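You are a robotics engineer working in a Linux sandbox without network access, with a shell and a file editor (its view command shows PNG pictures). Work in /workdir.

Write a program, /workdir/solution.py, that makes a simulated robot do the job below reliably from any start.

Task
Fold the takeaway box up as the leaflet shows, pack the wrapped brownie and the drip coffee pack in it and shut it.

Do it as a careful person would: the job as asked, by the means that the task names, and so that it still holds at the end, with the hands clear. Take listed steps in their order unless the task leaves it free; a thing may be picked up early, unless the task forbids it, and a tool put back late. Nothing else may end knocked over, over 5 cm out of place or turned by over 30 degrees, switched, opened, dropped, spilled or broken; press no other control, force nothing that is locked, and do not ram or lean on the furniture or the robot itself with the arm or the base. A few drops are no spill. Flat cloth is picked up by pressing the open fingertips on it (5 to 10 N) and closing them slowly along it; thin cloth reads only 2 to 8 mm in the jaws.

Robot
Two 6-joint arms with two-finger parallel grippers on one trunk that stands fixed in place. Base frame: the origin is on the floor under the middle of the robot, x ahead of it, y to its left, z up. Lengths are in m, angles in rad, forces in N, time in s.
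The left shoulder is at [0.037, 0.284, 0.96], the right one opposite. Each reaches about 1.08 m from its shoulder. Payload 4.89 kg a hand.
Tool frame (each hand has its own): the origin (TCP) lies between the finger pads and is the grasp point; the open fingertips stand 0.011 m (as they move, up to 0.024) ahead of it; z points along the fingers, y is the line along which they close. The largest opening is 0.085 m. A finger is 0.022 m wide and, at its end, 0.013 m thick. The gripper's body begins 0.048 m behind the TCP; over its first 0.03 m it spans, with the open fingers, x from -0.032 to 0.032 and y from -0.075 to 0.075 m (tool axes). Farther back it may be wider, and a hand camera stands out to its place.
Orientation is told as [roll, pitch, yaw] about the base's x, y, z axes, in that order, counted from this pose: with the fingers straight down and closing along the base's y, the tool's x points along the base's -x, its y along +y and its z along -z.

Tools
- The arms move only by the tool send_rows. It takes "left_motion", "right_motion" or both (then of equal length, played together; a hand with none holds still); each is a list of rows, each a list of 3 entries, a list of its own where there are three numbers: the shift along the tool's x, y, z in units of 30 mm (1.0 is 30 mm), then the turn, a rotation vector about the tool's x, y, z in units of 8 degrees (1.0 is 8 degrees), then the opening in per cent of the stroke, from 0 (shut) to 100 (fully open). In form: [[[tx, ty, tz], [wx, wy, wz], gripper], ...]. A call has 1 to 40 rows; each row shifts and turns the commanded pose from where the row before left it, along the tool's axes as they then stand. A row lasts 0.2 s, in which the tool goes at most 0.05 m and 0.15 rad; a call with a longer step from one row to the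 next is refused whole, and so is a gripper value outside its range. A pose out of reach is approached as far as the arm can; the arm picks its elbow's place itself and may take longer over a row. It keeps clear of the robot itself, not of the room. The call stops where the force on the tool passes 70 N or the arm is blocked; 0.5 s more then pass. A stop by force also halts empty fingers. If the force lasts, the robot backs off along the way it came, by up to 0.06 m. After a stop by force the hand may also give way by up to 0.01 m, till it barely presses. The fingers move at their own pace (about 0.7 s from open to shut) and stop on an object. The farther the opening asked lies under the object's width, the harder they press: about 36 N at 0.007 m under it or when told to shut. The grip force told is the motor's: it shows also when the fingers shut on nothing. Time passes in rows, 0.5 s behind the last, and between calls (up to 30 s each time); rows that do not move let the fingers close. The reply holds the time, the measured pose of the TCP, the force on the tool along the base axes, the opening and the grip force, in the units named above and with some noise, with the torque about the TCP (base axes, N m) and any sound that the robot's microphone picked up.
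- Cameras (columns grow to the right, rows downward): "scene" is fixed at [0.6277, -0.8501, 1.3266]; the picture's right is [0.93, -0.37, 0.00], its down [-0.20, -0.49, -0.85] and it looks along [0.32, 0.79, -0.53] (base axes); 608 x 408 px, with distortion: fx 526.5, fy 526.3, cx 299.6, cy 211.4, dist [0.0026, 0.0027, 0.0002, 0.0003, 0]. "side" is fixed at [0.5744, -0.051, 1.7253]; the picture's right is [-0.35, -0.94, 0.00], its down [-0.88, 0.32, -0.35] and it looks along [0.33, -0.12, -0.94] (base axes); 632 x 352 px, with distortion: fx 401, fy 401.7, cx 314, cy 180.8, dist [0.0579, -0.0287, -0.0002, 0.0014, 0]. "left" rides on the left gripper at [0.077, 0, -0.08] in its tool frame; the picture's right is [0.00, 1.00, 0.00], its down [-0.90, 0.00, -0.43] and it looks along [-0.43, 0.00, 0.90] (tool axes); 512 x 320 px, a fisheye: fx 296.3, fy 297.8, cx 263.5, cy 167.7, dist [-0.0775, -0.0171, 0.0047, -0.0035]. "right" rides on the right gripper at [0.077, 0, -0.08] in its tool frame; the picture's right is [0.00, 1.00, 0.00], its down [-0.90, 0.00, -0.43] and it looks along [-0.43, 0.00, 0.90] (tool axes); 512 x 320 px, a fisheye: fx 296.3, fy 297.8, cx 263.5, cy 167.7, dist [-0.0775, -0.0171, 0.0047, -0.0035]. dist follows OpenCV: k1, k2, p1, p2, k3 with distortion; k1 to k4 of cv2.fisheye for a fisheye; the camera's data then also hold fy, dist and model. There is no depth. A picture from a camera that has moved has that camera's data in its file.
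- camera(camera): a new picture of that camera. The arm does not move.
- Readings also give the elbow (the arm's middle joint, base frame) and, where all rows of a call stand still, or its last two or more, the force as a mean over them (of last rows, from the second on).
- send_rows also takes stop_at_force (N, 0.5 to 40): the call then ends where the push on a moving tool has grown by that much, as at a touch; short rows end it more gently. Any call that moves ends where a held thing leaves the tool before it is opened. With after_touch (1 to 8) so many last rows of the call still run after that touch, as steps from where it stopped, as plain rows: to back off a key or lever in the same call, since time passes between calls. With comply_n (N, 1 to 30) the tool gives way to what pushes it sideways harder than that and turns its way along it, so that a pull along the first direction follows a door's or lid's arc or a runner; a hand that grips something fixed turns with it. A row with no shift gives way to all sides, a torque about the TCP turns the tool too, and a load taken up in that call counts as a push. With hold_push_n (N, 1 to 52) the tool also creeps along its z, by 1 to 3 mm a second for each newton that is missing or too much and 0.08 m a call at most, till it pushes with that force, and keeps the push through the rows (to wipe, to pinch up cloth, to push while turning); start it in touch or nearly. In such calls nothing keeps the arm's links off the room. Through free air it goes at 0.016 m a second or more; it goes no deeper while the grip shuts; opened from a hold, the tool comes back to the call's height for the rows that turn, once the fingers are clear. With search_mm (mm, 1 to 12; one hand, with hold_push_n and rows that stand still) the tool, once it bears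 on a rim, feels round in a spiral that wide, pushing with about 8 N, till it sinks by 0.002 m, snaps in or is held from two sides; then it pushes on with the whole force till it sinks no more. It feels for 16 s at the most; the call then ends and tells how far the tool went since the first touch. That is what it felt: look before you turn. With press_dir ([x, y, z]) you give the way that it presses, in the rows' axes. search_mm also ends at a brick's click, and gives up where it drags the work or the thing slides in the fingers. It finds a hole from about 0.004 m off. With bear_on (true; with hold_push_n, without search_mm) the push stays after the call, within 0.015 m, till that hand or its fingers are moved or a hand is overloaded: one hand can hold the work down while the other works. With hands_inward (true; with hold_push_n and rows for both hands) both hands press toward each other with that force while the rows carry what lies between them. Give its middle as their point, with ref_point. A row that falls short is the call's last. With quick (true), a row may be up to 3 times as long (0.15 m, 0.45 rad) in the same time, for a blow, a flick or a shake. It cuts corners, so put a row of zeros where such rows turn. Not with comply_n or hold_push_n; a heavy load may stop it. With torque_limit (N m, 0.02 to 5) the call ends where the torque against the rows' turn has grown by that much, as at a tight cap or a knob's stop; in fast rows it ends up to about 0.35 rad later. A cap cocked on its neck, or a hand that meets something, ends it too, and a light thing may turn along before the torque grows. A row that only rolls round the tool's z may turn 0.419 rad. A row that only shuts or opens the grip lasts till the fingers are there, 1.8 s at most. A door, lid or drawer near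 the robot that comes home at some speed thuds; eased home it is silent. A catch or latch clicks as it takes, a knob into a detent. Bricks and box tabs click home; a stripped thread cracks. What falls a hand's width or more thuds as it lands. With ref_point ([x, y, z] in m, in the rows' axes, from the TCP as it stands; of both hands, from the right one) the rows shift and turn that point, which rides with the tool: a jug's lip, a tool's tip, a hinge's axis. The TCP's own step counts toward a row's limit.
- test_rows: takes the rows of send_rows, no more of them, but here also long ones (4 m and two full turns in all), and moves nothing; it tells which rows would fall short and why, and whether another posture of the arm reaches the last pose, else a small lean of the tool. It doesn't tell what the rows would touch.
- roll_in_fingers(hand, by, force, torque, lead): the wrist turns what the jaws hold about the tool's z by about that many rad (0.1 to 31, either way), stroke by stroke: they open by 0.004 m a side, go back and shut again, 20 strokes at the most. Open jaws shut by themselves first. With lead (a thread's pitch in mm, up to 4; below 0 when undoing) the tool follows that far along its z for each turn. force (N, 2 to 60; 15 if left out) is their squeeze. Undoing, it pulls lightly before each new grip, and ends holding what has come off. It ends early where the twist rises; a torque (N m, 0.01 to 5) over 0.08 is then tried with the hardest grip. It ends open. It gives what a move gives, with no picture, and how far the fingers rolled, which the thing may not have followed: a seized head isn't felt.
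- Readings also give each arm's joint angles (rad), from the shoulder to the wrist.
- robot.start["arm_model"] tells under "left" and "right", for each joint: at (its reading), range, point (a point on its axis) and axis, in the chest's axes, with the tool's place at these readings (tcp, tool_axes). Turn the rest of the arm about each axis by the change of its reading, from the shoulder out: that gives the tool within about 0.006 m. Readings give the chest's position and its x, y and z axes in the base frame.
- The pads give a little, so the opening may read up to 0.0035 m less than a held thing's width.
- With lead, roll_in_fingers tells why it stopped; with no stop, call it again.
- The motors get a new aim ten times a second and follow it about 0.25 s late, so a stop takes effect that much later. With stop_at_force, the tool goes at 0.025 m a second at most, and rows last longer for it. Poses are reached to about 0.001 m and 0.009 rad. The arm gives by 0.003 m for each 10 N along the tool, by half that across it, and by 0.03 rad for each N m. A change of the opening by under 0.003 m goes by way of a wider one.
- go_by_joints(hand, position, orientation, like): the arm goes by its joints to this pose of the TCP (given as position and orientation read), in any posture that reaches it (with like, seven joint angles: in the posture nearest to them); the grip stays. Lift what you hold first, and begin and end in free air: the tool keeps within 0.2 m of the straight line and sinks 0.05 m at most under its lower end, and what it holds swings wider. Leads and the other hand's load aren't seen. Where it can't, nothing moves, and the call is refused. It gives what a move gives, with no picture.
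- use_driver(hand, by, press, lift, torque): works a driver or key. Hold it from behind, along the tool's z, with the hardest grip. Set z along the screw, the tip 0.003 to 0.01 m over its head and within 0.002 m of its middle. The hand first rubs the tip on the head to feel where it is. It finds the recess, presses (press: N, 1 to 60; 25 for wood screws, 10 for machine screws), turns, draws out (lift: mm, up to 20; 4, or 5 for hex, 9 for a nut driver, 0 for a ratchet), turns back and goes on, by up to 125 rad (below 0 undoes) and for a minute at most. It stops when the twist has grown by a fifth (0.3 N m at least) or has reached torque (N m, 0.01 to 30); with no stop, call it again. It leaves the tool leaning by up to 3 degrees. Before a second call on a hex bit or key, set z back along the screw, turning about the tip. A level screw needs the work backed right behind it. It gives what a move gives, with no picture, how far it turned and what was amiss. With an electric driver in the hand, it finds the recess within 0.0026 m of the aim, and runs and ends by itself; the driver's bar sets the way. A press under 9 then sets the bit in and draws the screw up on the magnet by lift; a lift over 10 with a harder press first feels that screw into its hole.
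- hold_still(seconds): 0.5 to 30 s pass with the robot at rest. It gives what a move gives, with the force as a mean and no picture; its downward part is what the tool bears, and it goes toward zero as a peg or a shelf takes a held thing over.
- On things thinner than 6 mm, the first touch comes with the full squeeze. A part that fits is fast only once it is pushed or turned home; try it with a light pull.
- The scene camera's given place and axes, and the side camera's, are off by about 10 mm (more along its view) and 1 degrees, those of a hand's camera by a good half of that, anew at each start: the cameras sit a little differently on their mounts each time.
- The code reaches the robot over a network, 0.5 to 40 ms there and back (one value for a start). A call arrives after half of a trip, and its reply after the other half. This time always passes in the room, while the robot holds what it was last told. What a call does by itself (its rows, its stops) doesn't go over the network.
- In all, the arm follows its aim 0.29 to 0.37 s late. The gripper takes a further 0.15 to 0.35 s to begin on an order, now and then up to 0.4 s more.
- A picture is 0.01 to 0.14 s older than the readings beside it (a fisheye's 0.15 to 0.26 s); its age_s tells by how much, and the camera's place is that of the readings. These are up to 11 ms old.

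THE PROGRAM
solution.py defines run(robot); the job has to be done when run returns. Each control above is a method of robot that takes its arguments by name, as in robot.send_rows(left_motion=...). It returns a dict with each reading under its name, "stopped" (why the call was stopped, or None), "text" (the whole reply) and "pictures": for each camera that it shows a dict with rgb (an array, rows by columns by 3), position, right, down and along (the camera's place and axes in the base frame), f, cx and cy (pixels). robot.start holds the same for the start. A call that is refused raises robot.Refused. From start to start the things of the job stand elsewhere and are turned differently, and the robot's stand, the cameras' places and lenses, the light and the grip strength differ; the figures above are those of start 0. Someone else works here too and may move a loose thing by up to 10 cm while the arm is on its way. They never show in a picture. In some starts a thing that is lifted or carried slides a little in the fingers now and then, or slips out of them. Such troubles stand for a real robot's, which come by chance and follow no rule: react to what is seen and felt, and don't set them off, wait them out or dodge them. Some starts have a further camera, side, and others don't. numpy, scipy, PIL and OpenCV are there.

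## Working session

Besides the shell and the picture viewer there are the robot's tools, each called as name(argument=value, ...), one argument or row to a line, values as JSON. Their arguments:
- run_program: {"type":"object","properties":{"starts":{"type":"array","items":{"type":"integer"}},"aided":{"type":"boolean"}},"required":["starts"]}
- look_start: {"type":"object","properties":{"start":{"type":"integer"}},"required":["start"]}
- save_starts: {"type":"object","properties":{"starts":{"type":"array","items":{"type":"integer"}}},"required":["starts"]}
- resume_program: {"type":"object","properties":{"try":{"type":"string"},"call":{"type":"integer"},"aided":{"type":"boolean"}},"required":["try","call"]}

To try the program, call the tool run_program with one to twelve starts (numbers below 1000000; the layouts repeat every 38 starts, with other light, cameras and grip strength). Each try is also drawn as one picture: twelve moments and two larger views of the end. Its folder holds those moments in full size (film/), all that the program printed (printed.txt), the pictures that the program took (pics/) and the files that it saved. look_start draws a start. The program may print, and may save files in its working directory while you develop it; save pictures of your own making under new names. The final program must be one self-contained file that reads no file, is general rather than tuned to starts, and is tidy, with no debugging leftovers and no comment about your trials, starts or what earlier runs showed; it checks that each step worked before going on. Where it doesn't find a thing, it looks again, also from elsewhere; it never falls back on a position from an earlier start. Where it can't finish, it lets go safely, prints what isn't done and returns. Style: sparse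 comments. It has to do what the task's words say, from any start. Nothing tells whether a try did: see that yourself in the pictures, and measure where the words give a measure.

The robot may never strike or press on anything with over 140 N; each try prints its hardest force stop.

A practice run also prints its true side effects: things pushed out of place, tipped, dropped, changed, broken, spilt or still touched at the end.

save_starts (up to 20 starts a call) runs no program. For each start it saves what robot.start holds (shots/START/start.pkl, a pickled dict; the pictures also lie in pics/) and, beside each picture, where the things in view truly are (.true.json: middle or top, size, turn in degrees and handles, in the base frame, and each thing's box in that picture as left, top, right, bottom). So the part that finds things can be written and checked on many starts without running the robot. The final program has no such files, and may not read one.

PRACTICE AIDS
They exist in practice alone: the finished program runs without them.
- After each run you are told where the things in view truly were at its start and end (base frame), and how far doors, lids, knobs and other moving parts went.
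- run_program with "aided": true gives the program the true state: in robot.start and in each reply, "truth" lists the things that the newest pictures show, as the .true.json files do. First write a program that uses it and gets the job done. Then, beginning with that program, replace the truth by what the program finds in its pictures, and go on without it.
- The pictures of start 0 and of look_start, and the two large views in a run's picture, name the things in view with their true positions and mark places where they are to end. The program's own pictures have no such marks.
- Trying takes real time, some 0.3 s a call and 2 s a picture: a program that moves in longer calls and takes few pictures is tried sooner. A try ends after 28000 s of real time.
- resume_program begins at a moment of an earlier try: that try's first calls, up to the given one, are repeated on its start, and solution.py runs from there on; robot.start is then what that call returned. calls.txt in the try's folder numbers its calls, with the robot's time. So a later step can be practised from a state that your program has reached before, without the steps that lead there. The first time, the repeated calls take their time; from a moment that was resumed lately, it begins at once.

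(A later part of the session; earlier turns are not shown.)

run_program(
  starts=[229,232,228,240,241,215,253,207,261,299,311,334],
)

```text
start 229: the program ran to its end; ended at 1020 s after 538 calls; force stops 0; side effects: none; picture: runs/086_start229/film.png
truly, at the start (base frame, m): takeaway box middle [0.629, -0.205, 0.749], turned -45.0 degrees; wrapped brownie middle [0.475, 0.031, 0.756], turned 77.0 degrees; takeaway box inside top [0.632, -0.202, 0.751], turned -45.0 degrees; drip coffee pack middle [0.917, -0.178, 0.756], turned -150.0 degrees; takeaway box right front ear middle [0.652, -0.329, 0.749], turned to -0.0 degrees (shut 90.0, open 0.0); takeaway box front wall middle [0.578, -0.257, 0.749], turned to 0.0 degrees (shut 90.0, open 0.0); takeaway box left inner wall middle [0.501, -0.077, 0.749], turned to -0.0 degrees (shut 90.0, open 0.0); takeaway box right outer wall middle [0.712, -0.288, 0.749], turned to 0.0 degrees (shut 90.0, open 0.0); charging bay middle [0.629, 0.219, 1.318], turned -45.0 degrees; takeaway box right wall top middle [0.735, -0.311, 0.749], turned to -0.0 degrees (shut 90.0, open 0.0); takeaway box left wall top middle [0.523, -0.099, 0.749], turned to -0.0 degrees (shut 90.0, open 0.0); takeaway box right inner wall middle [0.757, -0.333, 0.749], turned to -0.0 degrees (shut 90.0, open 0.0); charging bay middle [0.672, 0.177, 1.318], turned -45.0 degrees; takeaway box left front ear middle [0.505, -0.182, 0.749], turned to -0.0 degrees (shut 90.0, open 0.0); takeaway box left outer wall middle [0.546, -0.122, 0.749], turned to 0.0 degrees (shut 90.0, open 0.0); charging bay middle [0.714, 0.134, 1.318], turned -45.0 degrees
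truly, at the end (base frame, m): takeaway box middle [0.561, -0.189, 0.749], turned -72.0 degrees; wrapped brownie middle [0.558, -0.182, 0.775], turned -72.0 degrees; takeaway box inside top [0.565, -0.188, 0.751], turned -72.0 degrees; drip coffee pack middle [0.562, -0.198, 0.759], turned -73.0 degrees; takeaway box right wall top middle [0.588, -0.27, 0.808], turned to 84.6 degrees (shut 90.0, open 0.0); takeaway box right outer wall middle [0.589, -0.273, 0.779], turned to 89.5 degrees (shut 90.0, open 0.0); takeaway box right back ear middle [0.611, -0.262, 0.776], turned to 89.3 degrees (shut 90.0, open 0.0); takeaway box right inner wall middle [0.587, -0.266, 0.78], turned to 94.7 degrees (shut 90.0, open 0.0); takeaway box right lid wing middle [0.587, -0.261, 0.785], turned to 92.2 degrees (shut 90.0, open 0.0); takeaway box right front ear middle [0.564, -0.278, 0.777], turned to 89.3 degrees (shut 90.0, open 0.0); takeaway box left front ear middle [0.51, -0.116, 0.777], turned to 89.4 degrees (shut 90.0, open 0.0); takeaway box left wall top middle [0.534, -0.108, 0.808], turned to 84.1 degrees (shut 90.0, open 0.0); takeaway box left outer wall middle [0.533, -0.105, 0.779], turned to 89.5 degrees (shut 90.0, open 0.0); takeaway box left inner wall middle [0.536, -0.112, 0.78], turned to 95.2 degrees (shut 90.0, open 0.0); takeaway box left lid wing middle [0.539, -0.116, 0.785], turned to 91.8 degrees (shut 90.0, open 0.0); takeaway box front wall middle [0.519, -0.203, 0.778], turned to 89.2 degrees (shut 90.0, open 0.0)
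truly, parts that move: takeaway box right front ear turns from 90 (shut) to 0 (open) degrees: -0 at the start, -67.6 to 156.3 on the way, 89.3 at the end; takeaway box front wall turns from 90 (shut) to 0 (open) degrees: 0 at the start, 0 to 159.3 on the way, 89.2 at the end; takeaway box left inner wall turns from 90 (shut) to 0 (open) degrees: -0 at the start, -0 to 109.2 on the way, 95.2 at the end; takeaway box right outer wall turns from 90 (shut) to 0 (open) degrees: 0 at the start, -0.1 to 90.5 on the way, 89.5 at the end; takeaway box right wall top turns from 90 (shut) to 0 (open) degrees: -0 at the start, -0.4 to 98.8 on the way, 84.6 at the end; takeaway box left wall top turns from 90 (shut) to 0 (open) degrees: -0 at the start, -0 to 95.5 on the way, 84.1 at the end; takeaway box right inner wall turns from 90 (shut) to 0 (open) degrees: -0 at the start, -0.7 to 105.9 on the way, 94.7 at the end; takeaway box left front ear turns from 90 (shut) to 0 (open) degrees: -0 at the start, -72.7 to 152.1 on the way, 89.4 at the end
The box is folded, packed and shut.

start 232: the program ran to its end; ended at 1039 s after 530 calls; force stops 0; side effects: none; picture: runs/086_start232/film.png
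truly, at the start (base frame, m): takeaway box middle [0.7, -0.134, 0.749], turned -45.0 degrees; wrapped brownie middle [0.652, 0.172, 0.756], turned 13.0 degrees; takeaway box inside top [0.703, -0.132, 0.751], turned -45.0 degrees; drip coffee pack middle [0.974, -0.125, 0.756], turned 54.0 degrees; takeaway box right front ear middle [0.723, -0.258, 0.749], turned to -0.0 degrees (shut 90.0, open 0.0); takeaway box front wall middle [0.649, -0.186, 0.749], turned to 0.0 degrees (shut 90.0, open 0.0); takeaway box right outer wall middle [0.783, -0.218, 0.749], turned to 0.0 degrees (shut 90.0, open 0.0); takeaway box right wall top middle [0.806, -0.24, 0.749], turned to -0.0 degrees (shut 90.0, open 0.0); takeaway box right inner wall middle [0.828, -0.263, 0.749], turned to -0.0 degrees (shut 90.0, open 0.0); takeaway box left front ear middle [0.576, -0.112, 0.749], turned to -0.0 degrees (shut 90.0, open 0.0); takeaway box right back ear middle [0.824, -0.157, 0.749], turned to 0.0 degrees (shut 90.0, open 0.0); takeaway box back wall middle [0.752, -0.083, 0.749], turned to -0.0 degrees (shut 90.0, open 0.0); takeaway box left outer wall middle [0.617, -0.051, 0.749], turned to 0.0 degrees (shut 90.0, open 0.0); charging bay middle [0.7, 0.29, 1.318], turned -45.0 degrees; box board middle [0.76, -0.074, 0.744], turned -45.0 degrees; takeaway box left inner wall middle [0.572, -0.006, 0.749], turned to -0.0 degrees (shut 90.0, open 0.0)
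truly, at the end (base frame, m): takeaway box middle [0.593, -0.078, 0.749], turned -65.0 degrees; wrapped brownie middle [0.594, -0.078, 0.775], turned -64.0 degrees; takeaway box inside top [0.597, -0.076, 0.751], turned -65.0 degrees; drip coffee pack middle [0.597, -0.086, 0.759], turned 117.0 degrees; takeaway box right wall top middle [0.63, -0.155, 0.808], turned to 83.9 degrees (shut 90.0, open 0.0); takeaway box right outer wall middle [0.631, -0.158, 0.779], turned to 89.5 degrees (shut 90.0, open 0.0); takeaway box left wall top middle [0.557, -0.001, 0.808], turned to 83.9 degrees (shut 90.0, open 0.0); takeaway box right back ear middle [0.652, -0.144, 0.776], turned to 89.3 degrees (shut 90.0, open 0.0); takeaway box right inner wall middle [0.628, -0.151, 0.78], turned to 95.3 degrees (shut 90.0, open 0.0); takeaway box left front ear middle [0.534, -0.012, 0.777], turned to 89.5 degrees (shut 90.0, open 0.0); takeaway box right front ear middle [0.607, -0.166, 0.777], turned to 89.3 degrees (shut 90.0, open 0.0); takeaway box right lid wing middle [0.628, -0.146, 0.785], turned to 92.8 degrees (shut 90.0, open 0.0); takeaway box left outer wall middle [0.556, 0.002, 0.779], turned to 89.5 degrees (shut 90.0, open 0.0); takeaway box left inner wall middle [0.559, -0.004, 0.78], turned to 95.3 degrees (shut 90.0, open 0.0); takeaway box left lid wing middle [0.562, -0.008, 0.785], turned to 91.8 degrees (shut 90.0, open 0.0); takeaway box left back ear middle [0.579, 0.01, 0.776], turned to 89.4 degrees (shut 90.0, open 0.0)
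truly, parts that move: takeaway box right front ear turns from 90 (shut) to 0 (open) degrees: -0 at the start, -66.5 to 152.6 on the way, 89.3 at the end; takeaway box front wall turns from 90 (shut) to 0 (open) degrees: 0 at the start, 0 to 158.8 on the way, 89.1 at the end; takeaway box right outer wall turns from 90 (shut) to 0 (open) degrees: 0 at the start, -0.2 to 90.5 on the way, 89.5 at the end; takeaway box right wall top turns from 90 (shut) to 0 (open) degrees: -0 at the start, -0.2 to 99.5 on the way, 83.9 at the end; takeaway box right inner wall turns from 90 (shut) to 0 (open) degrees: -0 at the start, -0.2 to 106 on the way, 95.3 at the end; takeaway box left front ear turns from 90 (shut) to 0 (open) degrees: -0 at the start, -71.2 to 153.5 on the way, 89.5 at the end; takeaway box right back ear turns from 90 (shut) to 0 (open) degrees: 0 at the start, -78.9 to 154.4 on the way, 89.3 at the end; takeaway box back wall turns from 90 (shut) to 0 (open) degrees: -0 at the start, -0 to 161.4 on the way, 91.3 at the end
While trying to pack the brownie: the load slipped out of the fingers
The box is folded, packed and shut.

start 228: the program ran to its end; ended at 969 s after 497 calls; force stops 0; side effects: none; picture: runs/086_start228/film.png
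truly, at the start (base frame, m): takeaway box middle [0.798, -0.142, 0.749], turned -90.0 degrees; wrapped brownie middle [0.897, 0.13, 0.756], turned -33.0 degrees; takeaway box inside top [0.802, -0.142, 0.751], turned -90.0 degrees; drip coffee pack middle [0.986, -0.415, 0.756], turned 157.0 degrees; takeaway box left inner wall middle [0.798, 0.04, 0.749], turned to -0.0 degrees (shut 90.0, open 0.0); takeaway box left front ear middle [0.727, -0.038, 0.749], turned to -0.0 degrees (shut 90.0, open 0.0); takeaway box left wall top middle [0.798, 0.008, 0.749], turned to -0.0 degrees (shut 90.0, open 0.0); takeaway box left outer wall middle [0.798, -0.024, 0.749], turned to 0.0 degrees (shut 90.0, open 0.0); takeaway box right front ear middle [0.727, -0.246, 0.749], turned to -0.0 degrees (shut 90.0, open 0.0); takeaway box front wall middle [0.726, -0.142, 0.749], turned to 0.0 degrees (shut 90.0, open 0.0); takeaway box left back ear middle [0.869, -0.038, 0.749], turned to 0.0 degrees (shut 90.0, open 0.0); takeaway box right inner wall middle [0.799, -0.323, 0.749], turned to -0.0 degrees (shut 90.0, open 0.0); takeaway box right wall top middle [0.799, -0.292, 0.749], turned to -0.0 degrees (shut 90.0, open 0.0); takeaway box right outer wall middle [0.799, -0.259, 0.749], turned to 0.0 degrees (shut 90.0, open 0.0); takeaway box left lid wing middle [0.942, -0.044, 0.749], turned to 0.0 degrees (shut 90.0, open 0.0); takeaway box back wall middle [0.872, -0.142, 0.749], turned to -0.0 degrees (shut 90.0, open 0.0)
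truly, at the end (base frame, m): takeaway box middle [0.748, -0.108, 0.749], turned -92.0 degrees; wrapped brownie middle [0.748, -0.104, 0.775], turned -92.0 degrees; takeaway box inside top [0.752, -0.108, 0.751], turned -92.0 degrees; drip coffee pack middle [0.748, -0.119, 0.759], turned -92.0 degrees; takeaway box right wall top middle [0.745, -0.193, 0.808], turned to 85.3 degrees (shut 90.0, open 0.0); takeaway box left wall top middle [0.752, -0.023, 0.808], turned to 82.8 degrees (shut 90.0, open 0.0); takeaway box left front ear middle [0.727, -0.022, 0.777], turned to 89.6 degrees (shut 90.0, open 0.0); takeaway box right front ear middle [0.72, -0.192, 0.777], turned to 89.3 degrees (shut 90.0, open 0.0); takeaway box right outer wall middle [0.744, -0.197, 0.779], turned to 89.5 degrees (shut 90.0, open 0.0); takeaway box left outer wall middle [0.752, -0.02, 0.779], turned to 89.6 degrees (shut 90.0, open 0.0); takeaway box right inner wall middle [0.745, -0.19, 0.78], turned to 94.0 degrees (shut 90.0, open 0.0); takeaway box left inner wall middle [0.752, -0.027, 0.78], turned to 96.4 degrees (shut 90.0, open 0.0); takeaway box right lid wing middle [0.748, -0.185, 0.785], turned to 92.0 degrees (shut 90.0, open 0.0); takeaway box left lid wing middle [0.755, -0.032, 0.785], turned to 92.6 degrees (shut 90.0, open 0.0); takeaway box right back ear middle [0.77, -0.194, 0.777], turned to 89.3 degrees (shut 90.0, open 0.0); takeaway box left back ear middle [0.777, -0.024, 0.777], turned to 89.3 degrees (shut 90.0, open 0.0)
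truly, parts that move: takeaway box left inner wall turns from 90 (shut) to 0 (open) degrees: -0 at the start, -0 to 109.3 on the way, 96.4 at the end; takeaway box left front ear turns from 90 (shut) to 0 (open) degrees: -0 at the start, -71.4 to 157.9 on the way, 89.6 at the end; takeaway box left wall top turns from 90 (shut) to 0 (open) degrees: -0 at the start, -0 to 98.4 on the way, 82.8 at the end; takeaway box left outer wall turns from 90 (shut) to 0 (open) degrees: 0 at the start, -0.1 to 90.5 on the way, 89.6 at the end; takeaway box right front ear turns from 90 (shut) to 0 (open) degrees: -0 at the start, -68.3 to 152.9 on the way, 89.3 at the end; takeaway box front wall turns from 90 (shut) to 0 (open) degrees: 0 at the start, 0 to 158.9 on the way, 90.6 at the end; takeaway box left back ear turns from 90 (shut) to 0 (open) degrees: 0 at the start, -76.7 to 152 on the way, 89.3 at the end; takeaway box right inner wall turns from 90 (shut) to 0 (open) degrees: -0 at the start, -0.4 to 105.9 on the way, 94 at the end
While trying to fold the left ears: an ear jammed
The box is folded, packed and shut.

start 240: the program ran to its end; ended at 974 s after 485 calls; force stops 0; side effects: none; picture: runs/086_start240/film.png
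truly, at the start (base frame, m): takeaway box middle [0.742, -0.038, 0.749], turned -89.0 degrees; wrapped brownie middle [0.787, 0.227, 0.756], turned 133.0 degrees; takeaway box inside top [0.746, -0.038, 0.751], turned -89.0 degrees; drip coffee pack middle [0.957, -0.276, 0.756], turned -115.0 degrees; takeaway box left front ear middle [0.669, 0.064, 0.749], turned to -0.0 degrees (shut 90.0, open 0.0); takeaway box left inner wall middle [0.74, 0.143, 0.749], turned to -0.0 degrees (shut 90.0, open 0.0); takeaway box left wall top middle [0.74, 0.111, 0.749], turned to -0.0 degrees (shut 90.0, open 0.0); takeaway box left outer wall middle [0.741, 0.079, 0.749], turned to 0.0 degrees (shut 90.0, open 0.0); takeaway box front wall middle [0.669, -0.039, 0.749], turned to 0.0 degrees (shut 90.0, open 0.0)
truly, at the end (base frame, m): takeaway box middle [0.682, -0.066, 0.749], turned -88.0 degrees; wrapped brownie middle [0.68, -0.061, 0.775], turned 92.0 degrees; takeaway box inside top [0.686, -0.065, 0.751], turned -88.0 degrees; drip coffee pack middle [0.684, -0.073, 0.759], turned -85.0 degrees; takeaway box right wall top middle [0.685, -0.151, 0.808], turned to 85.9 degrees (shut 90.0, open 0.0); takeaway box left wall top middle [0.68, 0.02, 0.808], turned to 83.4 degrees (shut 90.0, open 0.0); takeaway box right front ear middle [0.659, -0.151, 0.777], turned to 89.3 degrees (shut 90.0, open 0.0); takeaway box left front ear middle [0.654, 0.019, 0.777], turned to 89.6 degrees (shut 90.0, open 0.0); takeaway box right outer wall middle [0.685, -0.154, 0.779], turned to 89.5 degrees (shut 90.0, open 0.0); takeaway box left outer wall middle [0.679, 0.023, 0.779], turned to 89.6 degrees (shut 90.0, open 0.0); takeaway box right inner wall middle [0.684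, -0.147, 0.78], turned to 93.4 degrees (shut 90.0, open 0.0); takeaway box right lid wing middle [0.686, -0.141, 0.785], turned to 94.4 degrees (shut 90.0, open 0.0); takeaway box left inner wall middle [0.68, 0.016, 0.78], turned to 95.8 degrees (shut 90.0, open 0.0); takeaway box left lid wing middle [0.682, 0.01, 0.785], turned to 93.6 degrees (shut 90.0, open 0.0); takeaway box right back ear middle [0.709, -0.15, 0.776], turned to 89.3 degrees (shut 90.0, open 0.0); takeaway box left back ear middle [0.704, 0.02, 0.776], turned to 89.4 degrees (shut 90.0, open 0.0)
truly, parts that move: takeaway box left front ear turns from 90 (shut) to 0 (open) degrees: -0 at the start, -72.2 to 156.8 on the way, 89.6 at the end; takeaway box left inner wall turns from 90 (shut) to 0 (open) degrees: -0 at the start, -0 to 109.3 on the way, 95.8 at the end; takeaway box left wall top turns from 90 (shut) to 0 (open) degrees: -0 at the start, -0 to 98.9 on the way, 83.4 at the end; takeaway box left outer wall turns from 90 (shut) to 0 (open) degrees: 0 at the start, -0.1 to 90.5 on the way, 89.6 at the end; takeaway box front wall turns from 90 (shut) to 0 (open) degrees: 0 at the start, 0 to 159.1 on the way, 89.1 at the end; takeaway box right front ear turns from 90 (shut) to 0 (open) degrees: -0 at the start, -69.4 to 152.7 on the way, 89.3 at the end; takeaway box right outer wall turns from 90 (shut) to 0 (open) degrees: 0 at the start, -0.1 to 90.5 on the way, 89.5 at the end; takeaway box right wall top turns from 90 (shut) to 0 (open) degrees: -0 at the start, -0.1 to 98.8 on the way, 85.9 at the end
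The box is folded, packed and shut.

start 241: the program ran to its end; ended at 955 s after 487 calls; force stops 0; side effects: none; picture: runs/086_start241/film.png
truly, at the start (base frame, m): takeaway box middle [0.793, -0.139, 0.749], turned -91.0 degrees; wrapped brownie middle [0.886, 0.155, 0.756], turned -86.0 degrees; takeaway box inside top [0.797, -0.139, 0.751], turned -91.0 degrees; drip coffee pack middle [0.993, -0.352, 0.756], turned -73.0 degrees; takeaway box right inner wall middle [0.79, -0.32, 0.749], turned to -0.0 degrees (shut 90.0, open 0.0); takeaway box right front ear middle [0.72, -0.242, 0.749], turned to -0.0 degrees (shut 90.0, open 0.0); takeaway box right wall top middle [0.79, -0.289, 0.749], turned to -0.0 degrees (shut 90.0, open 0.0); takeaway box right outer wall middle [0.791, -0.257, 0.749], turned to 0.0 degrees (shut 90.0, open 0.0); takeaway box left front ear middle [0.724, -0.034, 0.749], turned to -0.0 degrees (shut 90.0, open 0.0); takeaway box right back ear middle [0.862, -0.244, 0.749], turned to 0.0 degrees (shut 90.0, open 0.0); takeaway box left inner wall middle [0.796, 0.042, 0.749], turned to -0.0 degrees (shut 90.0, open 0.0); takeaway box front wall middle [0.72, -0.138, 0.749], turned to 0.0 degrees (shut 90.0, open 0.0); takeaway box left wall top middle [0.796, 0.011, 0.749], turned to -0.0 degrees (shut 90.0, open 0.0); takeaway box left outer wall middle [0.795, -0.022, 0.749], turned to 0.0 degrees (shut 90.0, open 0.0)
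truly, at the end (base frame, m): takeaway box middle [0.754, -0.123, 0.749], turned -91.0 degrees; wrapped brownie middle [0.753, -0.12, 0.775], turned -91.0 degrees; takeaway box inside top [0.758, -0.123, 0.751], turned -91.0 degrees; drip coffee pack middle [0.754, -0.131, 0.759], turned -91.0 degrees; takeaway box right wall top middle [0.752, -0.208, 0.808], turned to 83.8 degrees (shut 90.0, open 0.0); takeaway box left wall top middle [0.757, -0.038, 0.808], turned to 82.8 degrees (shut 90.0, open 0.0); takeaway box left front ear middle [0.731, -0.037, 0.777], turned to 89.5 degrees (shut 90.0, open 0.0); takeaway box right front ear middle [0.727, -0.208, 0.777], turned to 89.3 degrees (shut 90.0, open 0.0); takeaway box right outer wall middle [0.752, -0.212, 0.779], turned to 89.5 degrees (shut 90.0, open 0.0); takeaway box left outer wall middle [0.757, -0.035, 0.779], turned to 89.6 degrees (shut 90.0, open 0.0); takeaway box right inner wall middle [0.753, -0.204, 0.78], turned to 95.5 degrees (shut 90.0, open 0.0); takeaway box left inner wall middle [0.756, -0.042, 0.78], turned to 96.4 degrees (shut 90.0, open 0.0); takeaway box right lid wing middle [0.754, -0.199, 0.785], turned to 93.8 degrees (shut 90.0, open 0.0); takeaway box left lid wing middle [0.758, -0.048, 0.785], turned to 94.0 degrees (shut 90.0, open 0.0); takeaway box right back ear middle [0.777, -0.209, 0.776], turned to 89.3 degrees (shut 90.0, open 0.0); takeaway box left back ear middle [0.781, -0.039, 0.776], turned to 89.3 degrees (shut 90.0, open 0.0)
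truly, parts that move: takeaway box right inner wall turns from 90 (shut) to 0 (open) degrees: -0 at the start, -0.5 to 108.2 on the way, 95.5 at the end; takeaway box right front ear turns from 90 (shut) to 0 (open) degrees: -0 at the start, -66.4 to 153.2 on the way, 89.3 at the end; takeaway box right wall top turns from 90 (shut) to 0 (open) degrees: -0 at the start, -0.3 to 98.2 on the way, 83.8 at the end; takeaway box right outer wall turns from 90 (shut) to 0 (open) degrees: 0 at the start, 0 to 90.5 on the way, 89.5 at the end; takeaway box left front ear turns from 90 (shut) to 0 (open) degrees: -0 at the start, -70.5 to 154.1 on the way, 89.5 at the end; takeaway box right back ear turns from 90 (shut) to 0 (open) degrees: 0 at the start, -73.3 to 151.9 on the way, 89.3 at the end; takeaway box left inner wall turns from 90 (shut) to 0 (open) degrees: -0 at the start, -0 to 107.4 on the way, 96.4 at the end; takeaway box front wall turns from 90 (shut) to 0 (open) degrees: 0 at the start, 0 to 158.5 on the way, 89.3 at the end
The box is folded, packed and shut.

start 215: the program ran to its end; ended at 897 s after 463 calls; force stops 0; side effects: none; picture: runs/086_start215/film.png
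truly, at the start (base frame, m): takeaway box middle [0.8, 0.01, 0.749], turned -90.0 degrees; wrapped brownie middle [0.879, 0.241, 0.756], turned 92.0 degrees; takeaway box inside top [0.804, 0.01, 0.751], turned -90.0 degrees; drip coffee pack middle [0.961, -0.259, 0.756], turned 174.0 degrees; takeaway box right inner wall middle [0.8, -0.171, 0.749], turned to -0.0 degrees (shut 90.0, open 0.0); takeaway box right wall top middle [0.8, -0.14, 0.749], turned to -0.0 degrees (shut 90.0, open 0.0); takeaway box right front ear middle [0.729, -0.094, 0.749], turned to -0.0 degrees (shut 90.0, open 0.0); takeaway box left front ear middle [0.729, 0.114, 0.749], turned to -0.0 degrees (shut 90.0, open 0.0); takeaway box left inner wall middle [0.8, 0.191, 0.749], turned to -0.0 degrees (shut 90.0, open 0.0); takeaway box right outer wall middle [0.8, -0.108, 0.749], turned to 0.0 degrees (shut 90.0, open 0.0); takeaway box left wall top middle [0.8, 0.16, 0.749], turned to -0.0 degrees (shut 90.0, open 0.0); takeaway box left outer wall middle [0.8, 0.128, 0.749], turned to 0.0 degrees (shut 90.0, open 0.0); takeaway box right back ear middle [0.871, -0.094, 0.749], turned to 0.0 degrees (shut 90.0, open 0.0); takeaway box front wall middle [0.727, 0.01, 0.749], turned to 0.0 degrees (shut 90.0, open 0.0); takeaway box left back ear middle [0.871, 0.114, 0.749], turned to 0.0 degrees (shut 90.0, open 0.0); takeaway box right lid wing middle [0.944, -0.088, 0.749], turned to 0.0 degrees (shut 90.0, open 0.0)
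truly, at the end (base frame, m): takeaway box middle [0.757, -0.033, 0.749], turned -91.0 degrees; wrapped brownie middle [0.757, -0.033, 0.775], turned 89.0 degrees; takeaway box inside top [0.761, -0.033, 0.751], turned -91.0 degrees; drip coffee pack middle [0.755, -0.043, 0.759], turned -92.0 degrees; takeaway box right wall top middle [0.755, -0.118, 0.808], turned to 83.9 degrees (shut 90.0, open 0.0); takeaway box left wall top middle [0.759, 0.052, 0.808], turned to 84.0 degrees (shut 90.0, open 0.0); takeaway box right front ear middle [0.73, -0.118, 0.777], turned to 89.3 degrees (shut 90.0, open 0.0); takeaway box left front ear middle [0.734, 0.053, 0.777], turned to 89.3 degrees (shut 90.0, open 0.0); takeaway box right outer wall middle [0.755, -0.122, 0.779], turned to 89.5 degrees (shut 90.0, open 0.0); takeaway box left outer wall middle [0.759, 0.055, 0.779], turned to 89.5 degrees (shut 90.0, open 0.0); takeaway box right inner wall middle [0.755, -0.115, 0.78], turned to 95.3 degrees (shut 90.0, open 0.0); takeaway box left inner wall middle [0.759, 0.048, 0.78], turned to 95.2 degrees (shut 90.0, open 0.0); takeaway box right lid wing middle [0.758, -0.11, 0.785], turned to 91.0 degrees (shut 90.0, open 0.0); takeaway box left lid wing middle [0.762, 0.043, 0.785], turned to 92.9 degrees (shut 90.0, open 0.0); takeaway box right back ear middle [0.78, -0.119, 0.777], turned to 89.3 degrees (shut 90.0, open 0.0); takeaway box left back ear middle [0.784, 0.051, 0.777], turned to 89.3 degrees (shut 90.0, open 0.0)
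truly, parts that move: takeaway box right inner wall turns from 90 (shut) to 0 (open) degrees: -0 at the start, -0.2 to 107.1 on the way, 95.3 at the end; takeaway box right wall top turns from 90 (shut) to 0 (open) degrees: -0 at the start, -0.2 to 98 on the way, 83.9 at the end; takeaway box right front ear turns from 90 (shut) to 0 (open) degrees: -0 at the start, -68.4 to 154.8 on the way, 89.3 at the end; takeaway box left front ear turns from 90 (shut) to 0 (open) degrees: -0 at the start, -70.5 to 153.9 on the way, 89.3 at the end; takeaway box left inner wall turns from 90 (shut) to 0 (open) degrees: -0 at the start, -0 to 109.2 on the way, 95.2 at the end; takeaway box right outer wall turns from 90 (shut) to 0 (open) degrees: 0 at the start, -0.1 to 90.5 on the way, 89.5 at the end; takeaway box left wall top turns from 90 (shut) to 0 (open) degrees: -0 at the start, -0 to 98.1 on the way, 84 at the end; takeaway box left outer wall turns from 90 (shut) to 0 (open) degrees: 0 at the start, -0.1 to 90.5 on the way, 89.5 at the end
The box is folded, packed and shut.

start 253: the program ran to its end; ended at 1001 s after 523 calls; force stops 0; side effects: none; picture: runs/086_start253/film.png
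truly, at the start (base frame, m): takeaway box middle [0.8, 0.01, 0.749], turned -90.0 degrees; wrapped brownie middle [0.879, 0.241, 0.756], turned 92.0 degrees; takeaway box inside top [0.804, 0.01, 0.751], turned -90.0 degrees; drip coffee pack middle [0.961, -0.259, 0.756], turned 174.0 degrees; takeaway box left inner wall middle [0.8, 0.191, 0.749], turned to -0.0 degrees (shut 90.0, open 0.0); takeaway box left front ear middle [0.729, 0.114, 0.749], turned to -0.0 degrees (shut 90.0, open 0.0); takeaway box left wall top middle [0.8, 0.16, 0.749], turned to -0.0 degrees (shut 90.0, open 0.0); takeaway box left outer wall middle [0.8, 0.128, 0.749], turned to 0.0 degrees (shut 90.0, open 0.0); takeaway box left back ear middle [0.871, 0.114, 0.749], turned to 0.0 degrees (shut 90.0, open 0.0); takeaway box front wall middle [0.727, 0.01, 0.749], turned to 0.0 degrees (shut 90.0, open 0.0); takeaway box right inner wall middle [0.8, -0.171, 0.749], turned to -0.0 degrees (shut 90.0, open 0.0); takeaway box right wall top middle [0.8, -0.14, 0.749], turned to -0.0 degrees (shut 90.0, open 0.0); takeaway box right front ear middle [0.729, -0.094, 0.749], turned to -0.0 degrees (shut 90.0, open 0.0); takeaway box left lid wing middle [0.944, 0.108, 0.749], turned to 0.0 degrees (shut 90.0, open 0.0); takeaway box back wall middle [0.873, 0.01, 0.749], turned to -0.0 degrees (shut 90.0, open 0.0); takeaway box right outer wall middle [0.8, -0.108, 0.749], turned to 0.0 degrees (shut 90.0, open 0.0)
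truly, at the end (base frame, m): takeaway box middle [0.746, 0.009, 0.749], turned -91.0 degrees; wrapped brownie middle [0.746, 0.01, 0.775], turned 89.0 degrees; takeaway box inside top [0.75, 0.009, 0.751], turned -91.0 degrees; drip coffee pack middle [0.745, 0.003, 0.759], turned -94.0 degrees; takeaway box right wall top middle [0.744, -0.076, 0.808], turned to 87.3 degrees (shut 90.0, open 0.0); takeaway box left wall top middle [0.748, 0.095, 0.808], turned to 83.4 degrees (shut 90.0, open 0.0); takeaway box right front ear middle [0.718, -0.075, 0.777], turned to 89.3 degrees (shut 90.0, open 0.0); takeaway box left front ear middle [0.723, 0.095, 0.777], turned to 89.4 degrees (shut 90.0, open 0.0); takeaway box right outer wall middle [0.744, -0.079, 0.779], turned to 89.5 degrees (shut 90.0, open 0.0); takeaway box right inner wall middle [0.744, -0.072, 0.78], turned to 92.0 degrees (shut 90.0, open 0.0); takeaway box left outer wall middle [0.748, 0.098, 0.779], turned to 89.6 degrees (shut 90.0, open 0.0); takeaway box right lid wing middle [0.746, -0.066, 0.785], turned to 95.0 degrees (shut 90.0, open 0.0); takeaway box left inner wall middle [0.748, 0.091, 0.78], turned to 95.8 degrees (shut 90.0, open 0.0); takeaway box left lid wing middle [0.75, 0.085, 0.785], turned to 92.4 degrees (shut 90.0, open 0.0); takeaway box right back ear middle [0.769, -0.076, 0.776], turned to 89.3 degrees (shut 90.0, open 0.0); takeaway box left back ear middle [0.773, 0.094, 0.776], turned to 89.3 degrees (shut 90.0, open 0.0)
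truly, parts that move: takeaway box left inner wall turns from 90 (shut) to 0 (open) degrees: -0 at the start, -0 to 108.7 on the way, 95.8 at the end; takeaway box left front ear turns from 90 (shut) to 0 (open) degrees: -0 at the start, -70.6 to 152.1 on the way, 89.4 at the end; takeaway box left wall top turns from 90 (shut) to 0 (open) degrees: -0 at the start, -0 to 98.2 on the way, 83.4 at the end; takeaway box left outer wall turns from 90 (shut) to 0 (open) degrees: 0 at the start, -0.1 to 90.5 on the way, 89.6 at the end; takeaway box left back ear turns from 90 (shut) to 0 (open) degrees: 0 at the start, -77.7 to 153.4 on the way, 89.3 at the end; takeaway box front wall turns from 90 (shut) to 0 (open) degrees: 0 at the start, 0 to 158.6 on the way, 89.1 at the end; takeaway box right inner wall turns from 90 (shut) to 0 (open) degrees: -0 at the start, -0.5 to 107.8 on the way, 92 at the end; takeaway box right wall top turns from 90 (shut) to 0 (open) degrees: -0 at the start, -0.3 to 99.4 on the way, 87.3 at the end
The box is folded, packed and shut.

start 207: the program ran to its end; ended at 880 s after 451 calls; force stops 0; side effects: none; picture: runs/086_start207/film.png
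truly, at the start (base frame, m): takeaway box middle [0.746, -0.034, 0.749], turned -89.0 degrees; wrapped brownie middle [0.842, 0.249, 0.756], turned 123.0 degrees; takeaway box inside top [0.75, -0.034, 0.751], turned -89.0 degrees; drip coffee pack middle [0.854, -0.259, 0.756], turned -1.0 degrees; takeaway box left inner wall middle [0.744, 0.148, 0.749], turned to -0.0 degrees (shut 90.0, open 0.0); takeaway box left front ear middle [0.674, 0.069, 0.749], turned to -0.0 degrees (shut 90.0, open 0.0); takeaway box left wall top middle [0.745, 0.116, 0.749], turned to -0.0 degrees (shut 90.0, open 0.0); takeaway box left outer wall middle [0.745, 0.084, 0.749], turned to 0.0 degrees (shut 90.0, open 0.0); takeaway box right front ear middle [0.676, -0.138, 0.749], turned to -0.0 degrees (shut 90.0, open 0.0); takeaway box right inner wall middle [0.748, -0.215, 0.749], turned to -0.0 degrees (shut 90.0, open 0.0); takeaway box right wall top middle [0.748, -0.184, 0.749], turned to -0.0 degrees (shut 90.0, open 0.0); takeaway box left back ear middle [0.817, 0.071, 0.749], turned to 0.0 degrees (shut 90.0, open 0.0); takeaway box front wall middle [0.674, -0.035, 0.749], turned to 0.0 degrees (shut 90.0, open 0.0); takeaway box right outer wall middle [0.748, -0.151, 0.749], turned to 0.0 degrees (shut 90.0, open 0.0)
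truly, at the end (base frame, m): takeaway box middle [0.696, -0.035, 0.749], turned -87.0 degrees; wrapped brownie middle [0.696, -0.03, 0.775], turned 93.0 degrees; takeaway box inside top [0.7, -0.035, 0.751], turned -87.0 degrees; drip coffee pack middle [0.696, -0.044, 0.759], turned 93.0 degrees; takeaway box right wall top middle [0.701, -0.12, 0.808], turned to 84.4 degrees (shut 90.0, open 0.0); takeaway box left wall top middle [0.692, 0.05, 0.808], turned to 83.3 degrees (shut 90.0, open 0.0); takeaway box right front ear middle [0.676, -0.121, 0.777], turned to 89.3 degrees (shut 90.0, open 0.0); takeaway box right outer wall middle [0.701, -0.124, 0.779], turned to 89.5 degrees (shut 90.0, open 0.0); takeaway box right inner wall middle [0.701, -0.116, 0.78], turned to 94.9 degrees (shut 90.0, open 0.0); takeaway box left front ear middle [0.667, 0.049, 0.777], turned to 89.4 degrees (shut 90.0, open 0.0); takeaway box right lid wing middle [0.703, -0.111, 0.785], turned to 93.3 degrees (shut 90.0, open 0.0); takeaway box left outer wall middle [0.692, 0.053, 0.779], turned to 89.5 degrees (shut 90.0, open 0.0); takeaway box left inner wall middle [0.692, 0.046, 0.78], turned to 95.9 degrees (shut 90.0, open 0.0); takeaway box left lid wing middle [0.695, 0.041, 0.785], turned to 91.7 degrees (shut 90.0, open 0.0); takeaway box right back ear middle [0.726, -0.119, 0.777], turned to 89.3 degrees (shut 90.0, open 0.0); takeaway box left back ear middle [0.717, 0.051, 0.777], turned to 89.3 degrees (shut 90.0, open 0.0)
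truly, parts that move: takeaway box left inner wall turns from 90 (shut) to 0 (open) degrees: -0 at the start, -0.1 to 108.1 on the way, 95.9 at the end; takeaway box left front ear turns from 90 (shut) to 0 (open) degrees: -0 at the start, -72.5 to 155.4 on the way, 89.4 at the end; takeaway box left wall top turns from 90 (shut) to 0 (open) degrees: -0 at the start, -0 to 98.2 on the way, 83.3 at the end; takeaway box left outer wall turns from 90 (shut) to 0 (open) degrees: 0 at the start, -0.1 to 90.5 on the way, 89.5 at the end; takeaway box right front ear turns from 90 (shut) to 0 (open) degrees: -0 at the start, -67.8 to 153.7 on the way, 89.3 at the end; takeaway box right inner wall turns from 90 (shut) to 0 (open) degrees: -0 at the start, -0 to 107.8 on the way, 94.9 at the end; takeaway box right wall top turns from 90 (shut) to 0 (open) degrees: -0 at the start, -0 to 98.8 on the way, 84.4 at the end; takeaway box left back ear turns from 90 (shut) to 0 (open) degrees: 0 at the start, -70.8 to 150.6 on the way, 89.3 at the end
The box is folded, packed and shut.

start 261: the program ran to its end; ended at 978 s after 477 calls; force stops 0; side effects: none; picture: runs/086_start261/film.png
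truly, at the start (base frame, m): takeaway box middle [0.8, -0.04, 0.749], turned -90.0 degrees; wrapped brownie middle [0.942, 0.249, 0.756], turned -133.0 degrees; takeaway box inside top [0.804, -0.04, 0.751], turned -90.0 degrees; drip coffee pack middle [0.997, -0.259, 0.756], turned 19.0 degrees; takeaway box left inner wall middle [0.8, 0.141, 0.749], turned to -0.0 degrees (shut 90.0, open 0.0); takeaway box left front ear middle [0.729, 0.064, 0.749], turned to -0.0 degrees (shut 90.0, open 0.0); takeaway box left wall top middle [0.8, 0.11, 0.749], turned to -0.0 degrees (shut 90.0, open 0.0); takeaway box left outer wall middle [0.8, 0.078, 0.749], turned to 0.0 degrees (shut 90.0, open 0.0); takeaway box right front ear middle [0.729, -0.144, 0.749], turned to -0.0 degrees (shut 90.0, open 0.0); takeaway box right inner wall middle [0.8, -0.221, 0.749], turned to -0.0 degrees (shut 90.0, open 0.0); takeaway box right wall top middle [0.8, -0.19, 0.749], turned to -0.0 degrees (shut 90.0, open 0.0); takeaway box front wall middle [0.727, -0.04, 0.749], turned to 0.0 degrees (shut 90.0, open 0.0); takeaway box left back ear middle [0.871, 0.064, 0.749], turned to 0.0 degrees (shut 90.0, open 0.0); takeaway box right outer wall middle [0.8, -0.158, 0.749], turned to 0.0 degrees (shut 90.0, open 0.0); takeaway box left lid wing middle [0.944, 0.058, 0.749], turned to 0.0 degrees (shut 90.0, open 0.0); takeaway box right back ear middle [0.871, -0.144, 0.749], turned to 0.0 degrees (shut 90.0, open 0.0)
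truly, at the end (base frame, m): takeaway box middle [0.747, -0.042, 0.749], turned -92.0 degrees; wrapped brownie middle [0.747, -0.036, 0.775], turned 87.0 degrees; takeaway box inside top [0.751, -0.042, 0.751], turned -92.0 degrees; drip coffee pack middle [0.746, -0.053, 0.759], turned 88.0 degrees; takeaway box right wall top middle [0.743, -0.127, 0.808], turned to 83.0 degrees (shut 90.0, open 0.0); takeaway box left wall top middle [0.75, 0.043, 0.808], turned to 83.8 degrees (shut 90.0, open 0.0); takeaway box left front ear middle [0.725, 0.044, 0.777], turned to 89.3 degrees (shut 90.0, open 0.0); takeaway box right front ear middle [0.718, -0.126, 0.777], turned to 89.3 degrees (shut 90.0, open 0.0); takeaway box right outer wall middle [0.743, -0.13, 0.779], turned to 89.6 degrees (shut 90.0, open 0.0); takeaway box left outer wall middle [0.75, 0.047, 0.779], turned to 89.5 degrees (shut 90.0, open 0.0); takeaway box right inner wall middle [0.743, -0.123, 0.78], turned to 96.3 degrees (shut 90.0, open 0.0); takeaway box left inner wall middle [0.75, 0.04, 0.78], turned to 95.4 degrees (shut 90.0, open 0.0); takeaway box right lid wing middle [0.746, -0.118, 0.785], turned to 92.6 degrees (shut 90.0, open 0.0); takeaway box left lid wing middle [0.752, 0.035, 0.785], turned to 91.3 degrees (shut 90.0, open 0.0); takeaway box right back ear middle [0.768, -0.128, 0.777], turned to 89.3 degrees (shut 90.0, open 0.0); takeaway box left back ear middle [0.775, 0.042, 0.777], turned to 89.3 degrees (shut 90.0, open 0.0)
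truly, parts that move: takeaway box left inner wall turns from 90 (shut) to 0 (open) degrees: -0 at the start, -0 to 105.6 on the way, 95.4 at the end; takeaway box left front ear turns from 90 (shut) to 0 (open) degrees: -0 at the start, -71.3 to 151.3 on the way, 89.3 at the end; takeaway box left wall top turns from 90 (shut) to 0 (open) degrees: -0 at the start, -0 to 98.2 on the way, 83.8 at the end; takeaway box left outer wall turns from 90 (shut) to 0 (open) degrees: 0 at the start, -0.1 to 90.5 on the way, 89.5 at the end; takeaway box right front ear turns from 90 (shut) to 0 (open) degrees: -0 at the start, -68.8 to 153.8 on the way, 89.3 at the end; takeaway box right inner wall turns from 90 (shut) to 0 (open) degrees: -0 at the start, -0.1 to 107.9 on the way, 96.3 at the end; takeaway box right wall top turns from 90 (shut) to 0 (open) degrees: -0 at the start, -0.1 to 98 on the way, 83 at the end; takeaway box front wall turns from 90 (shut) to 0 (open) degrees: 0 at the start, 0 to 158.8 on the way, 90 at the end
The box is folded, packed and shut.

start 299: the program ran to its end; ended at 893 s after 456 calls; force stops 0; side effects: none; picture: runs/086_start299/film.png
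truly, at the start (base frame, m): takeaway box middle [0.8, -0.04, 0.749], turned -90.0 degrees; wrapped brownie middle [0.942, 0.249, 0.756], turned -133.0 degrees; takeaway box inside top [0.804, -0.04, 0.751], turned -90.0 degrees; drip coffee pack middle [0.997, -0.259, 0.756], turned 19.0 degrees; takeaway box right inner wall middle [0.8, -0.221, 0.749], turned to -0.0 degrees (shut 90.0, open 0.0); takeaway box right wall top middle [0.8, -0.19, 0.749], turned to -0.0 degrees (shut 90.0, open 0.0); takeaway box right front ear middle [0.729, -0.144, 0.749], turned to -0.0 degrees (shut 90.0, open 0.0); takeaway box right outer wall middle [0.8, -0.158, 0.749], turned to 0.0 degrees (shut 90.0, open 0.0); takeaway box right back ear middle [0.871, -0.144, 0.749], turned to 0.0 degrees (shut 90.0, open 0.0); takeaway box front wall middle [0.727, -0.04, 0.749], turned to 0.0 degrees (shut 90.0, open 0.0); takeaway box right lid wing middle [0.944, -0.138, 0.749], turned to 0.0 degrees (shut 90.0, open 0.0); takeaway box back wall middle [0.873, -0.04, 0.749], turned to -0.0 degrees (shut 90.0, open 0.0); box board middle [0.885, -0.04, 0.744], turned -90.0 degrees
truly, at the end (base frame, m): takeaway box middle [0.745, -0.023, 0.749], turned -93.0 degrees; wrapped brownie middle [0.745, -0.018, 0.775], turned 87.0 degrees; takeaway box inside top [0.749, -0.023, 0.751], turned -93.0 degrees; drip coffee pack middle [0.744, -0.032, 0.759], turned 87.0 degrees; takeaway box right wall top middle [0.741, -0.108, 0.808], turned to 87.1 degrees (shut 90.0, open 0.0); takeaway box left wall top middle [0.749, 0.062, 0.808], turned to 82.4 degrees (shut 90.0, open 0.0); takeaway box right front ear middle [0.716, -0.106, 0.777], turned to 89.3 degrees (shut 90.0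, open 0.0); takeaway box left front ear middle [0.724, 0.064, 0.777], turned to 89.4 degrees (shut 90.0, open 0.0); takeaway box right outer wall middle [0.741, -0.111, 0.779], turned to 89.5 degrees (shut 90.0, open 0.0); takeaway box left outer wall middle [0.749, 0.066, 0.779], turned to 89.6 degrees (shut 90.0, open 0.0); takeaway box right inner wall middle [0.741, -0.104, 0.78], turned to 92.2 degrees (shut 90.0, open 0.0); takeaway box right lid wing middle [0.744, -0.099, 0.785], turned to 93.1 degrees (shut 90.0, open 0.0); takeaway box left inner wall middle [0.749, 0.059, 0.78], turned to 96.8 degrees (shut 90.0, open 0.0); takeaway box left lid wing middle [0.751, 0.053, 0.785], turned to 92.0 degrees (shut 90.0, open 0.0); takeaway box right back ear middle [0.766, -0.109, 0.776], turned to 89.3 degrees (shut 90.0, open 0.0); takeaway box left back ear middle [0.774, 0.061, 0.776], turned to 89.4 degrees (shut 90.0, open 0.0)
truly, parts that move: takeaway box right inner wall turns from 90 (shut) to 0 (open) degrees: -0 at the start, -0 to 108.9 on the way, 92.2 at the end; takeaway box right wall top turns from 90 (shut) to 0 (open) degrees: -0 at the start, -0 to 99.3 on the way, 87.1 at the end; takeaway box right front ear turns from 90 (shut) to 0 (open) degrees: -0 at the start, -67.4 to 152.2 on the way, 89.3 at the end; takeaway box right outer wall turns from 90 (shut) to 0 (open) degrees: 0 at the start, -0.1 to 90.5 on the way, 89.5 at the end; takeaway box right back ear turns from 90 (shut) to 0 (open) degrees: 0 at the start, -69.1 to 151.6 on the way, 89.3 at the end; takeaway box front wall turns from 90 (shut) to 0 (open) degrees: 0 at the start, 0 to 158.8 on the way, 89.1 at the end; takeaway box right lid wing turns from 90 (shut) to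 0 (open) degrees: 0 at the start, 0 to 157.8 on the way, 93.1 at the end; takeaway box back wall turns from 90 (shut) to 0 (open) degrees: -0 at the start, -0.1 to 158.1 on the way, 91.3 at the end
The box is folded, packed and shut.

start 311: the program ran to its end; ended at 901 s after 441 calls; force stops 0; side effects: none; picture: runs/086_start311/film.png
truly, at the start (base frame, m): takeaway box middle [0.757, -0.005, 0.749], turned -70.0 degrees; wrapped brownie middle [0.834, 0.246, 0.756], turned -16.0 degrees; takeaway box inside top [0.761, -0.004, 0.751], turned -70.0 degrees; drip coffee pack middle [0.865, -0.306, 0.756], turned -132.0 degrees; takeaway box right front ear middle [0.725, -0.127, 0.749], turned to -0.0 degrees (shut 90.0, open 0.0); takeaway box left inner wall middle [0.695, 0.166, 0.749], turned to -0.0 degrees (shut 90.0, open 0.0); takeaway box left wall top middle [0.706, 0.136, 0.749], turned to -0.0 degrees (shut 90.0, open 0.0); takeaway box left front ear middle [0.655, 0.068, 0.749], turned to -0.0 degrees (shut 90.0, open 0.0); takeaway box right inner wall middle [0.819, -0.176, 0.749], turned to -0.0 degrees (shut 90.0, open 0.0); takeaway box left outer wall middle [0.717, 0.105, 0.749], turned to 0.0 degrees (shut 90.0, open 0.0); takeaway box right wall top middle [0.808, -0.146, 0.749], turned to -0.0 degrees (shut 90.0, open 0.0); takeaway box right outer wall middle [0.797, -0.115, 0.749], turned to 0.0 degrees (shut 90.0, open 0.0); takeaway box front wall middle [0.689, -0.03, 0.749], turned to 0.0 degrees (shut 90.0, open 0.0); takeaway box left back ear middle [0.789, 0.117, 0.749], turned to 0.0 degrees (shut 90.0, open 0.0)
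truly, at the end (base frame, m): takeaway box middle [0.697, -0.032, 0.749], turned -86.0 degrees; wrapped brownie middle [0.698, -0.028, 0.775], turned -86.0 degrees; takeaway box inside top [0.701, -0.032, 0.751], turned -86.0 degrees; drip coffee pack middle [0.697, -0.04, 0.759], turned -86.0 degrees; takeaway box right wall top middle [0.704, -0.117, 0.808], turned to 83.7 degrees (shut 90.0, open 0.0); takeaway box left wall top middle [0.691, 0.053, 0.808], turned to 82.9 degrees (shut 90.0, open 0.0); takeaway box right front ear middle [0.679, -0.119, 0.777], turned to 89.3 degrees (shut 90.0, open 0.0); takeaway box right outer wall middle [0.704, -0.121, 0.779], turned to 89.5 degrees (shut 90.0, open 0.0); takeaway box left front ear middle [0.666, 0.051, 0.777], turned to 89.3 degrees (shut 90.0, open 0.0); takeaway box left outer wall middle [0.691, 0.056, 0.779], turned to 89.6 degrees (shut 90.0, open 0.0); takeaway box right inner wall middle [0.703, -0.113, 0.78], turned to 95.5 degrees (shut 90.0, open 0.0); takeaway box right lid wing middle [0.706, -0.108, 0.785], turned to 92.8 degrees (shut 90.0, open 0.0); takeaway box left inner wall middle [0.691, 0.049, 0.78], turned to 96.3 degrees (shut 90.0, open 0.0); takeaway box left lid wing middle [0.695, 0.044, 0.785], turned to 91.0 degrees (shut 90.0, open 0.0); takeaway box right back ear middle [0.728, -0.115, 0.777], turned to 89.3 degrees (shut 90.0, open 0.0); takeaway box left back ear middle [0.716, 0.054, 0.777], turned to 89.3 degrees (shut 90.0, open 0.0)
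truly, parts that move: takeaway box right front ear turns from 90 (shut) to 0 (open) degrees: -0 at the start, -67.7 to 154.8 on the way, 89.3 at the end; takeaway box left inner wall turns from 90 (shut) to 0 (open) degrees: -0 at the start, -0.4 to 108.7 on the way, 96.3 at the end; takeaway box left wall top turns from 90 (shut) to 0 (open) degrees: -0 at the start, -0.2 to 98.2 on the way, 82.9 at the end; takeaway box left front ear turns from 90 (shut) to 0 (open) degrees: -0 at the start, -71.9 to 151.8 on the way, 89.3 at the end; takeaway box right inner wall turns from 90 (shut) to 0 (open) degrees: -0 at the start, -0 to 107.5 on the way, 95.5 at the end; takeaway box left outer wall turns from 90 (shut) to 0 (open) degrees: 0 at the start, -0.1 to 90.5 on the way, 89.6 at the end; takeaway box right wall top turns from 90 (shut) to 0 (open) degrees: -0 at the start, -0 to 99.2 on the way, 83.7 at the end; takeaway box right outer wall turns from 90 (shut) to 0 (open) degrees: 0 at the start, -0.1 to 90.5 on the way, 89.5 at the end
The box is folded, packed and shut.

start 334: the program ran to its end; ended at 929 s after 455 calls; force stops 0; side effects: none; picture: runs/086_start334/film.png
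truly, at the start (base frame, m): takeaway box middle [0.75, -0.04, 0.749], turned -90.0 degrees; wrapped brownie middle [0.882, 0.231, 0.756], turned 107.0 degrees; takeaway box inside top [0.754, -0.04, 0.751], turned -90.0 degrees; drip coffee pack middle [0.966, -0.238, 0.756], turned 86.0 degrees; takeaway box left inner wall middle [0.75, 0.141, 0.749], turned to -0.0 degrees (shut 90.0, open 0.0); takeaway box left front ear middle [0.679, 0.064, 0.749], turned to -0.0 degrees (shut 90.0, open 0.0); takeaway box left wall top middle [0.75, 0.11, 0.749], turned to -0.0 degrees (shut 90.0, open 0.0); takeaway box left outer wall middle [0.75, 0.078, 0.749], turned to 0.0 degrees (shut 90.0, open 0.0); takeaway box right inner wall middle [0.75, -0.221, 0.749], turned to -0.0 degrees (shut 90.0, open 0.0); takeaway box right wall top middle [0.75, -0.19, 0.749], turned to -0.0 degrees (shut 90.0, open 0.0); takeaway box front wall middle [0.677, -0.04, 0.749], turned to 0.0 degrees (shut 90.0, open 0.0); takeaway box left back ear middle [0.821, 0.064, 0.749], turned to 0.0 degrees (shut 90.0, open 0.0); takeaway box right outer wall middle [0.75, -0.158, 0.749], turned to 0.0 degrees (shut 90.0, open 0.0); takeaway box right front ear middle [0.679, -0.144, 0.749], turned to -0.0 degrees (shut 90.0, open 0.0); takeaway box right back ear middle [0.821, -0.144, 0.749], turned to 0.0 degrees (shut 90.0, open 0.0); takeaway box left lid wing middle [0.894, 0.058, 0.749], turned to 0.0 degrees (shut 90.0, open 0.0)
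truly, at the end (base frame, m): takeaway box middle [0.694, -0.045, 0.749], turned -86.0 degrees; wrapped brownie middle [0.692, -0.044, 0.775], turned 94.0 degrees; takeaway box inside top [0.698, -0.045, 0.751], turned -86.0 degrees; drip coffee pack middle [0.695, -0.055, 0.759], turned 96.0 degrees; takeaway box left wall top middle [0.688, 0.04, 0.808], turned to 84.5 degrees (shut 90.0, open 0.0); takeaway box right wall top middle [0.7, -0.13, 0.808], turned to 83.6 degrees (shut 90.0, open 0.0); takeaway box left front ear middle [0.663, 0.038, 0.777], turned to 89.5 degrees (shut 90.0, open 0.0); takeaway box left outer wall middle [0.688, 0.044, 0.779], turned to 89.5 degrees (shut 90.0, open 0.0); takeaway box right front ear middle [0.675, -0.132, 0.777], turned to 89.3 degrees (shut 90.0, open 0.0); takeaway box left inner wall middle [0.689, 0.036, 0.78], turned to 94.7 degrees (shut 90.0, open 0.0); takeaway box left lid wing middle [0.691, 0.031, 0.785], turned to 94.2 degrees (shut 90.0, open 0.0); takeaway box right outer wall middle [0.701, -0.133, 0.779], turned to 89.5 degrees (shut 90.0, open 0.0); takeaway box left back ear middle [0.713, 0.042, 0.776], turned to 89.3 degrees (shut 90.0, open 0.0); takeaway box right inner wall middle [0.7, -0.126, 0.78], turned to 95.6 degrees (shut 90.0, open 0.0); takeaway box right lid wing middle [0.701, -0.121, 0.785], turned to 92.2 degrees (shut 90.0, open 0.0); takeaway box right back ear middle [0.725, -0.128, 0.776], turned to 89.3 degrees (shut 90.0, open 0.0)
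truly, parts that move: takeaway box left inner wall turns from 90 (shut) to 0 (open) degrees: -0 at the start, -0 to 107.7 on the way, 94.7 at the end; takeaway box left front ear turns from 90 (shut) to 0 (open) degrees: -0 at the start, -71.8 to 156 on the way, 89.5 at the end; takeaway box left wall top turns from 90 (shut) to 0 (open) degrees: -0 at the start, -0 to 98.8 on the way, 84.5 at the end; takeaway box left outer wall turns from 90 (shut) to 0 (open) degrees: 0 at the start, -0.1 to 90.5 on the way, 89.5 at the end; takeaway box right inner wall turns from 90 (shut) to 0 (open) degrees: -0 at the start, -0 to 102.4 on the way, 95.6 at the end; takeaway box right wall top turns from 90 (shut) to 0 (open) degrees: -0 at the start, -0 to 98.1 on the way, 83.6 at the end; takeaway box front wall turns from 90 (shut) to 0 (open) degrees: 0 at the start, 0 to 159 on the way, 89.1 at the end; takeaway box left back ear turns from 90 (shut) to 0 (open) degrees: 0 at the start, -77.7 to 149.7 on the way, 89.3 at the end
The box is folded, packed and shut.
```

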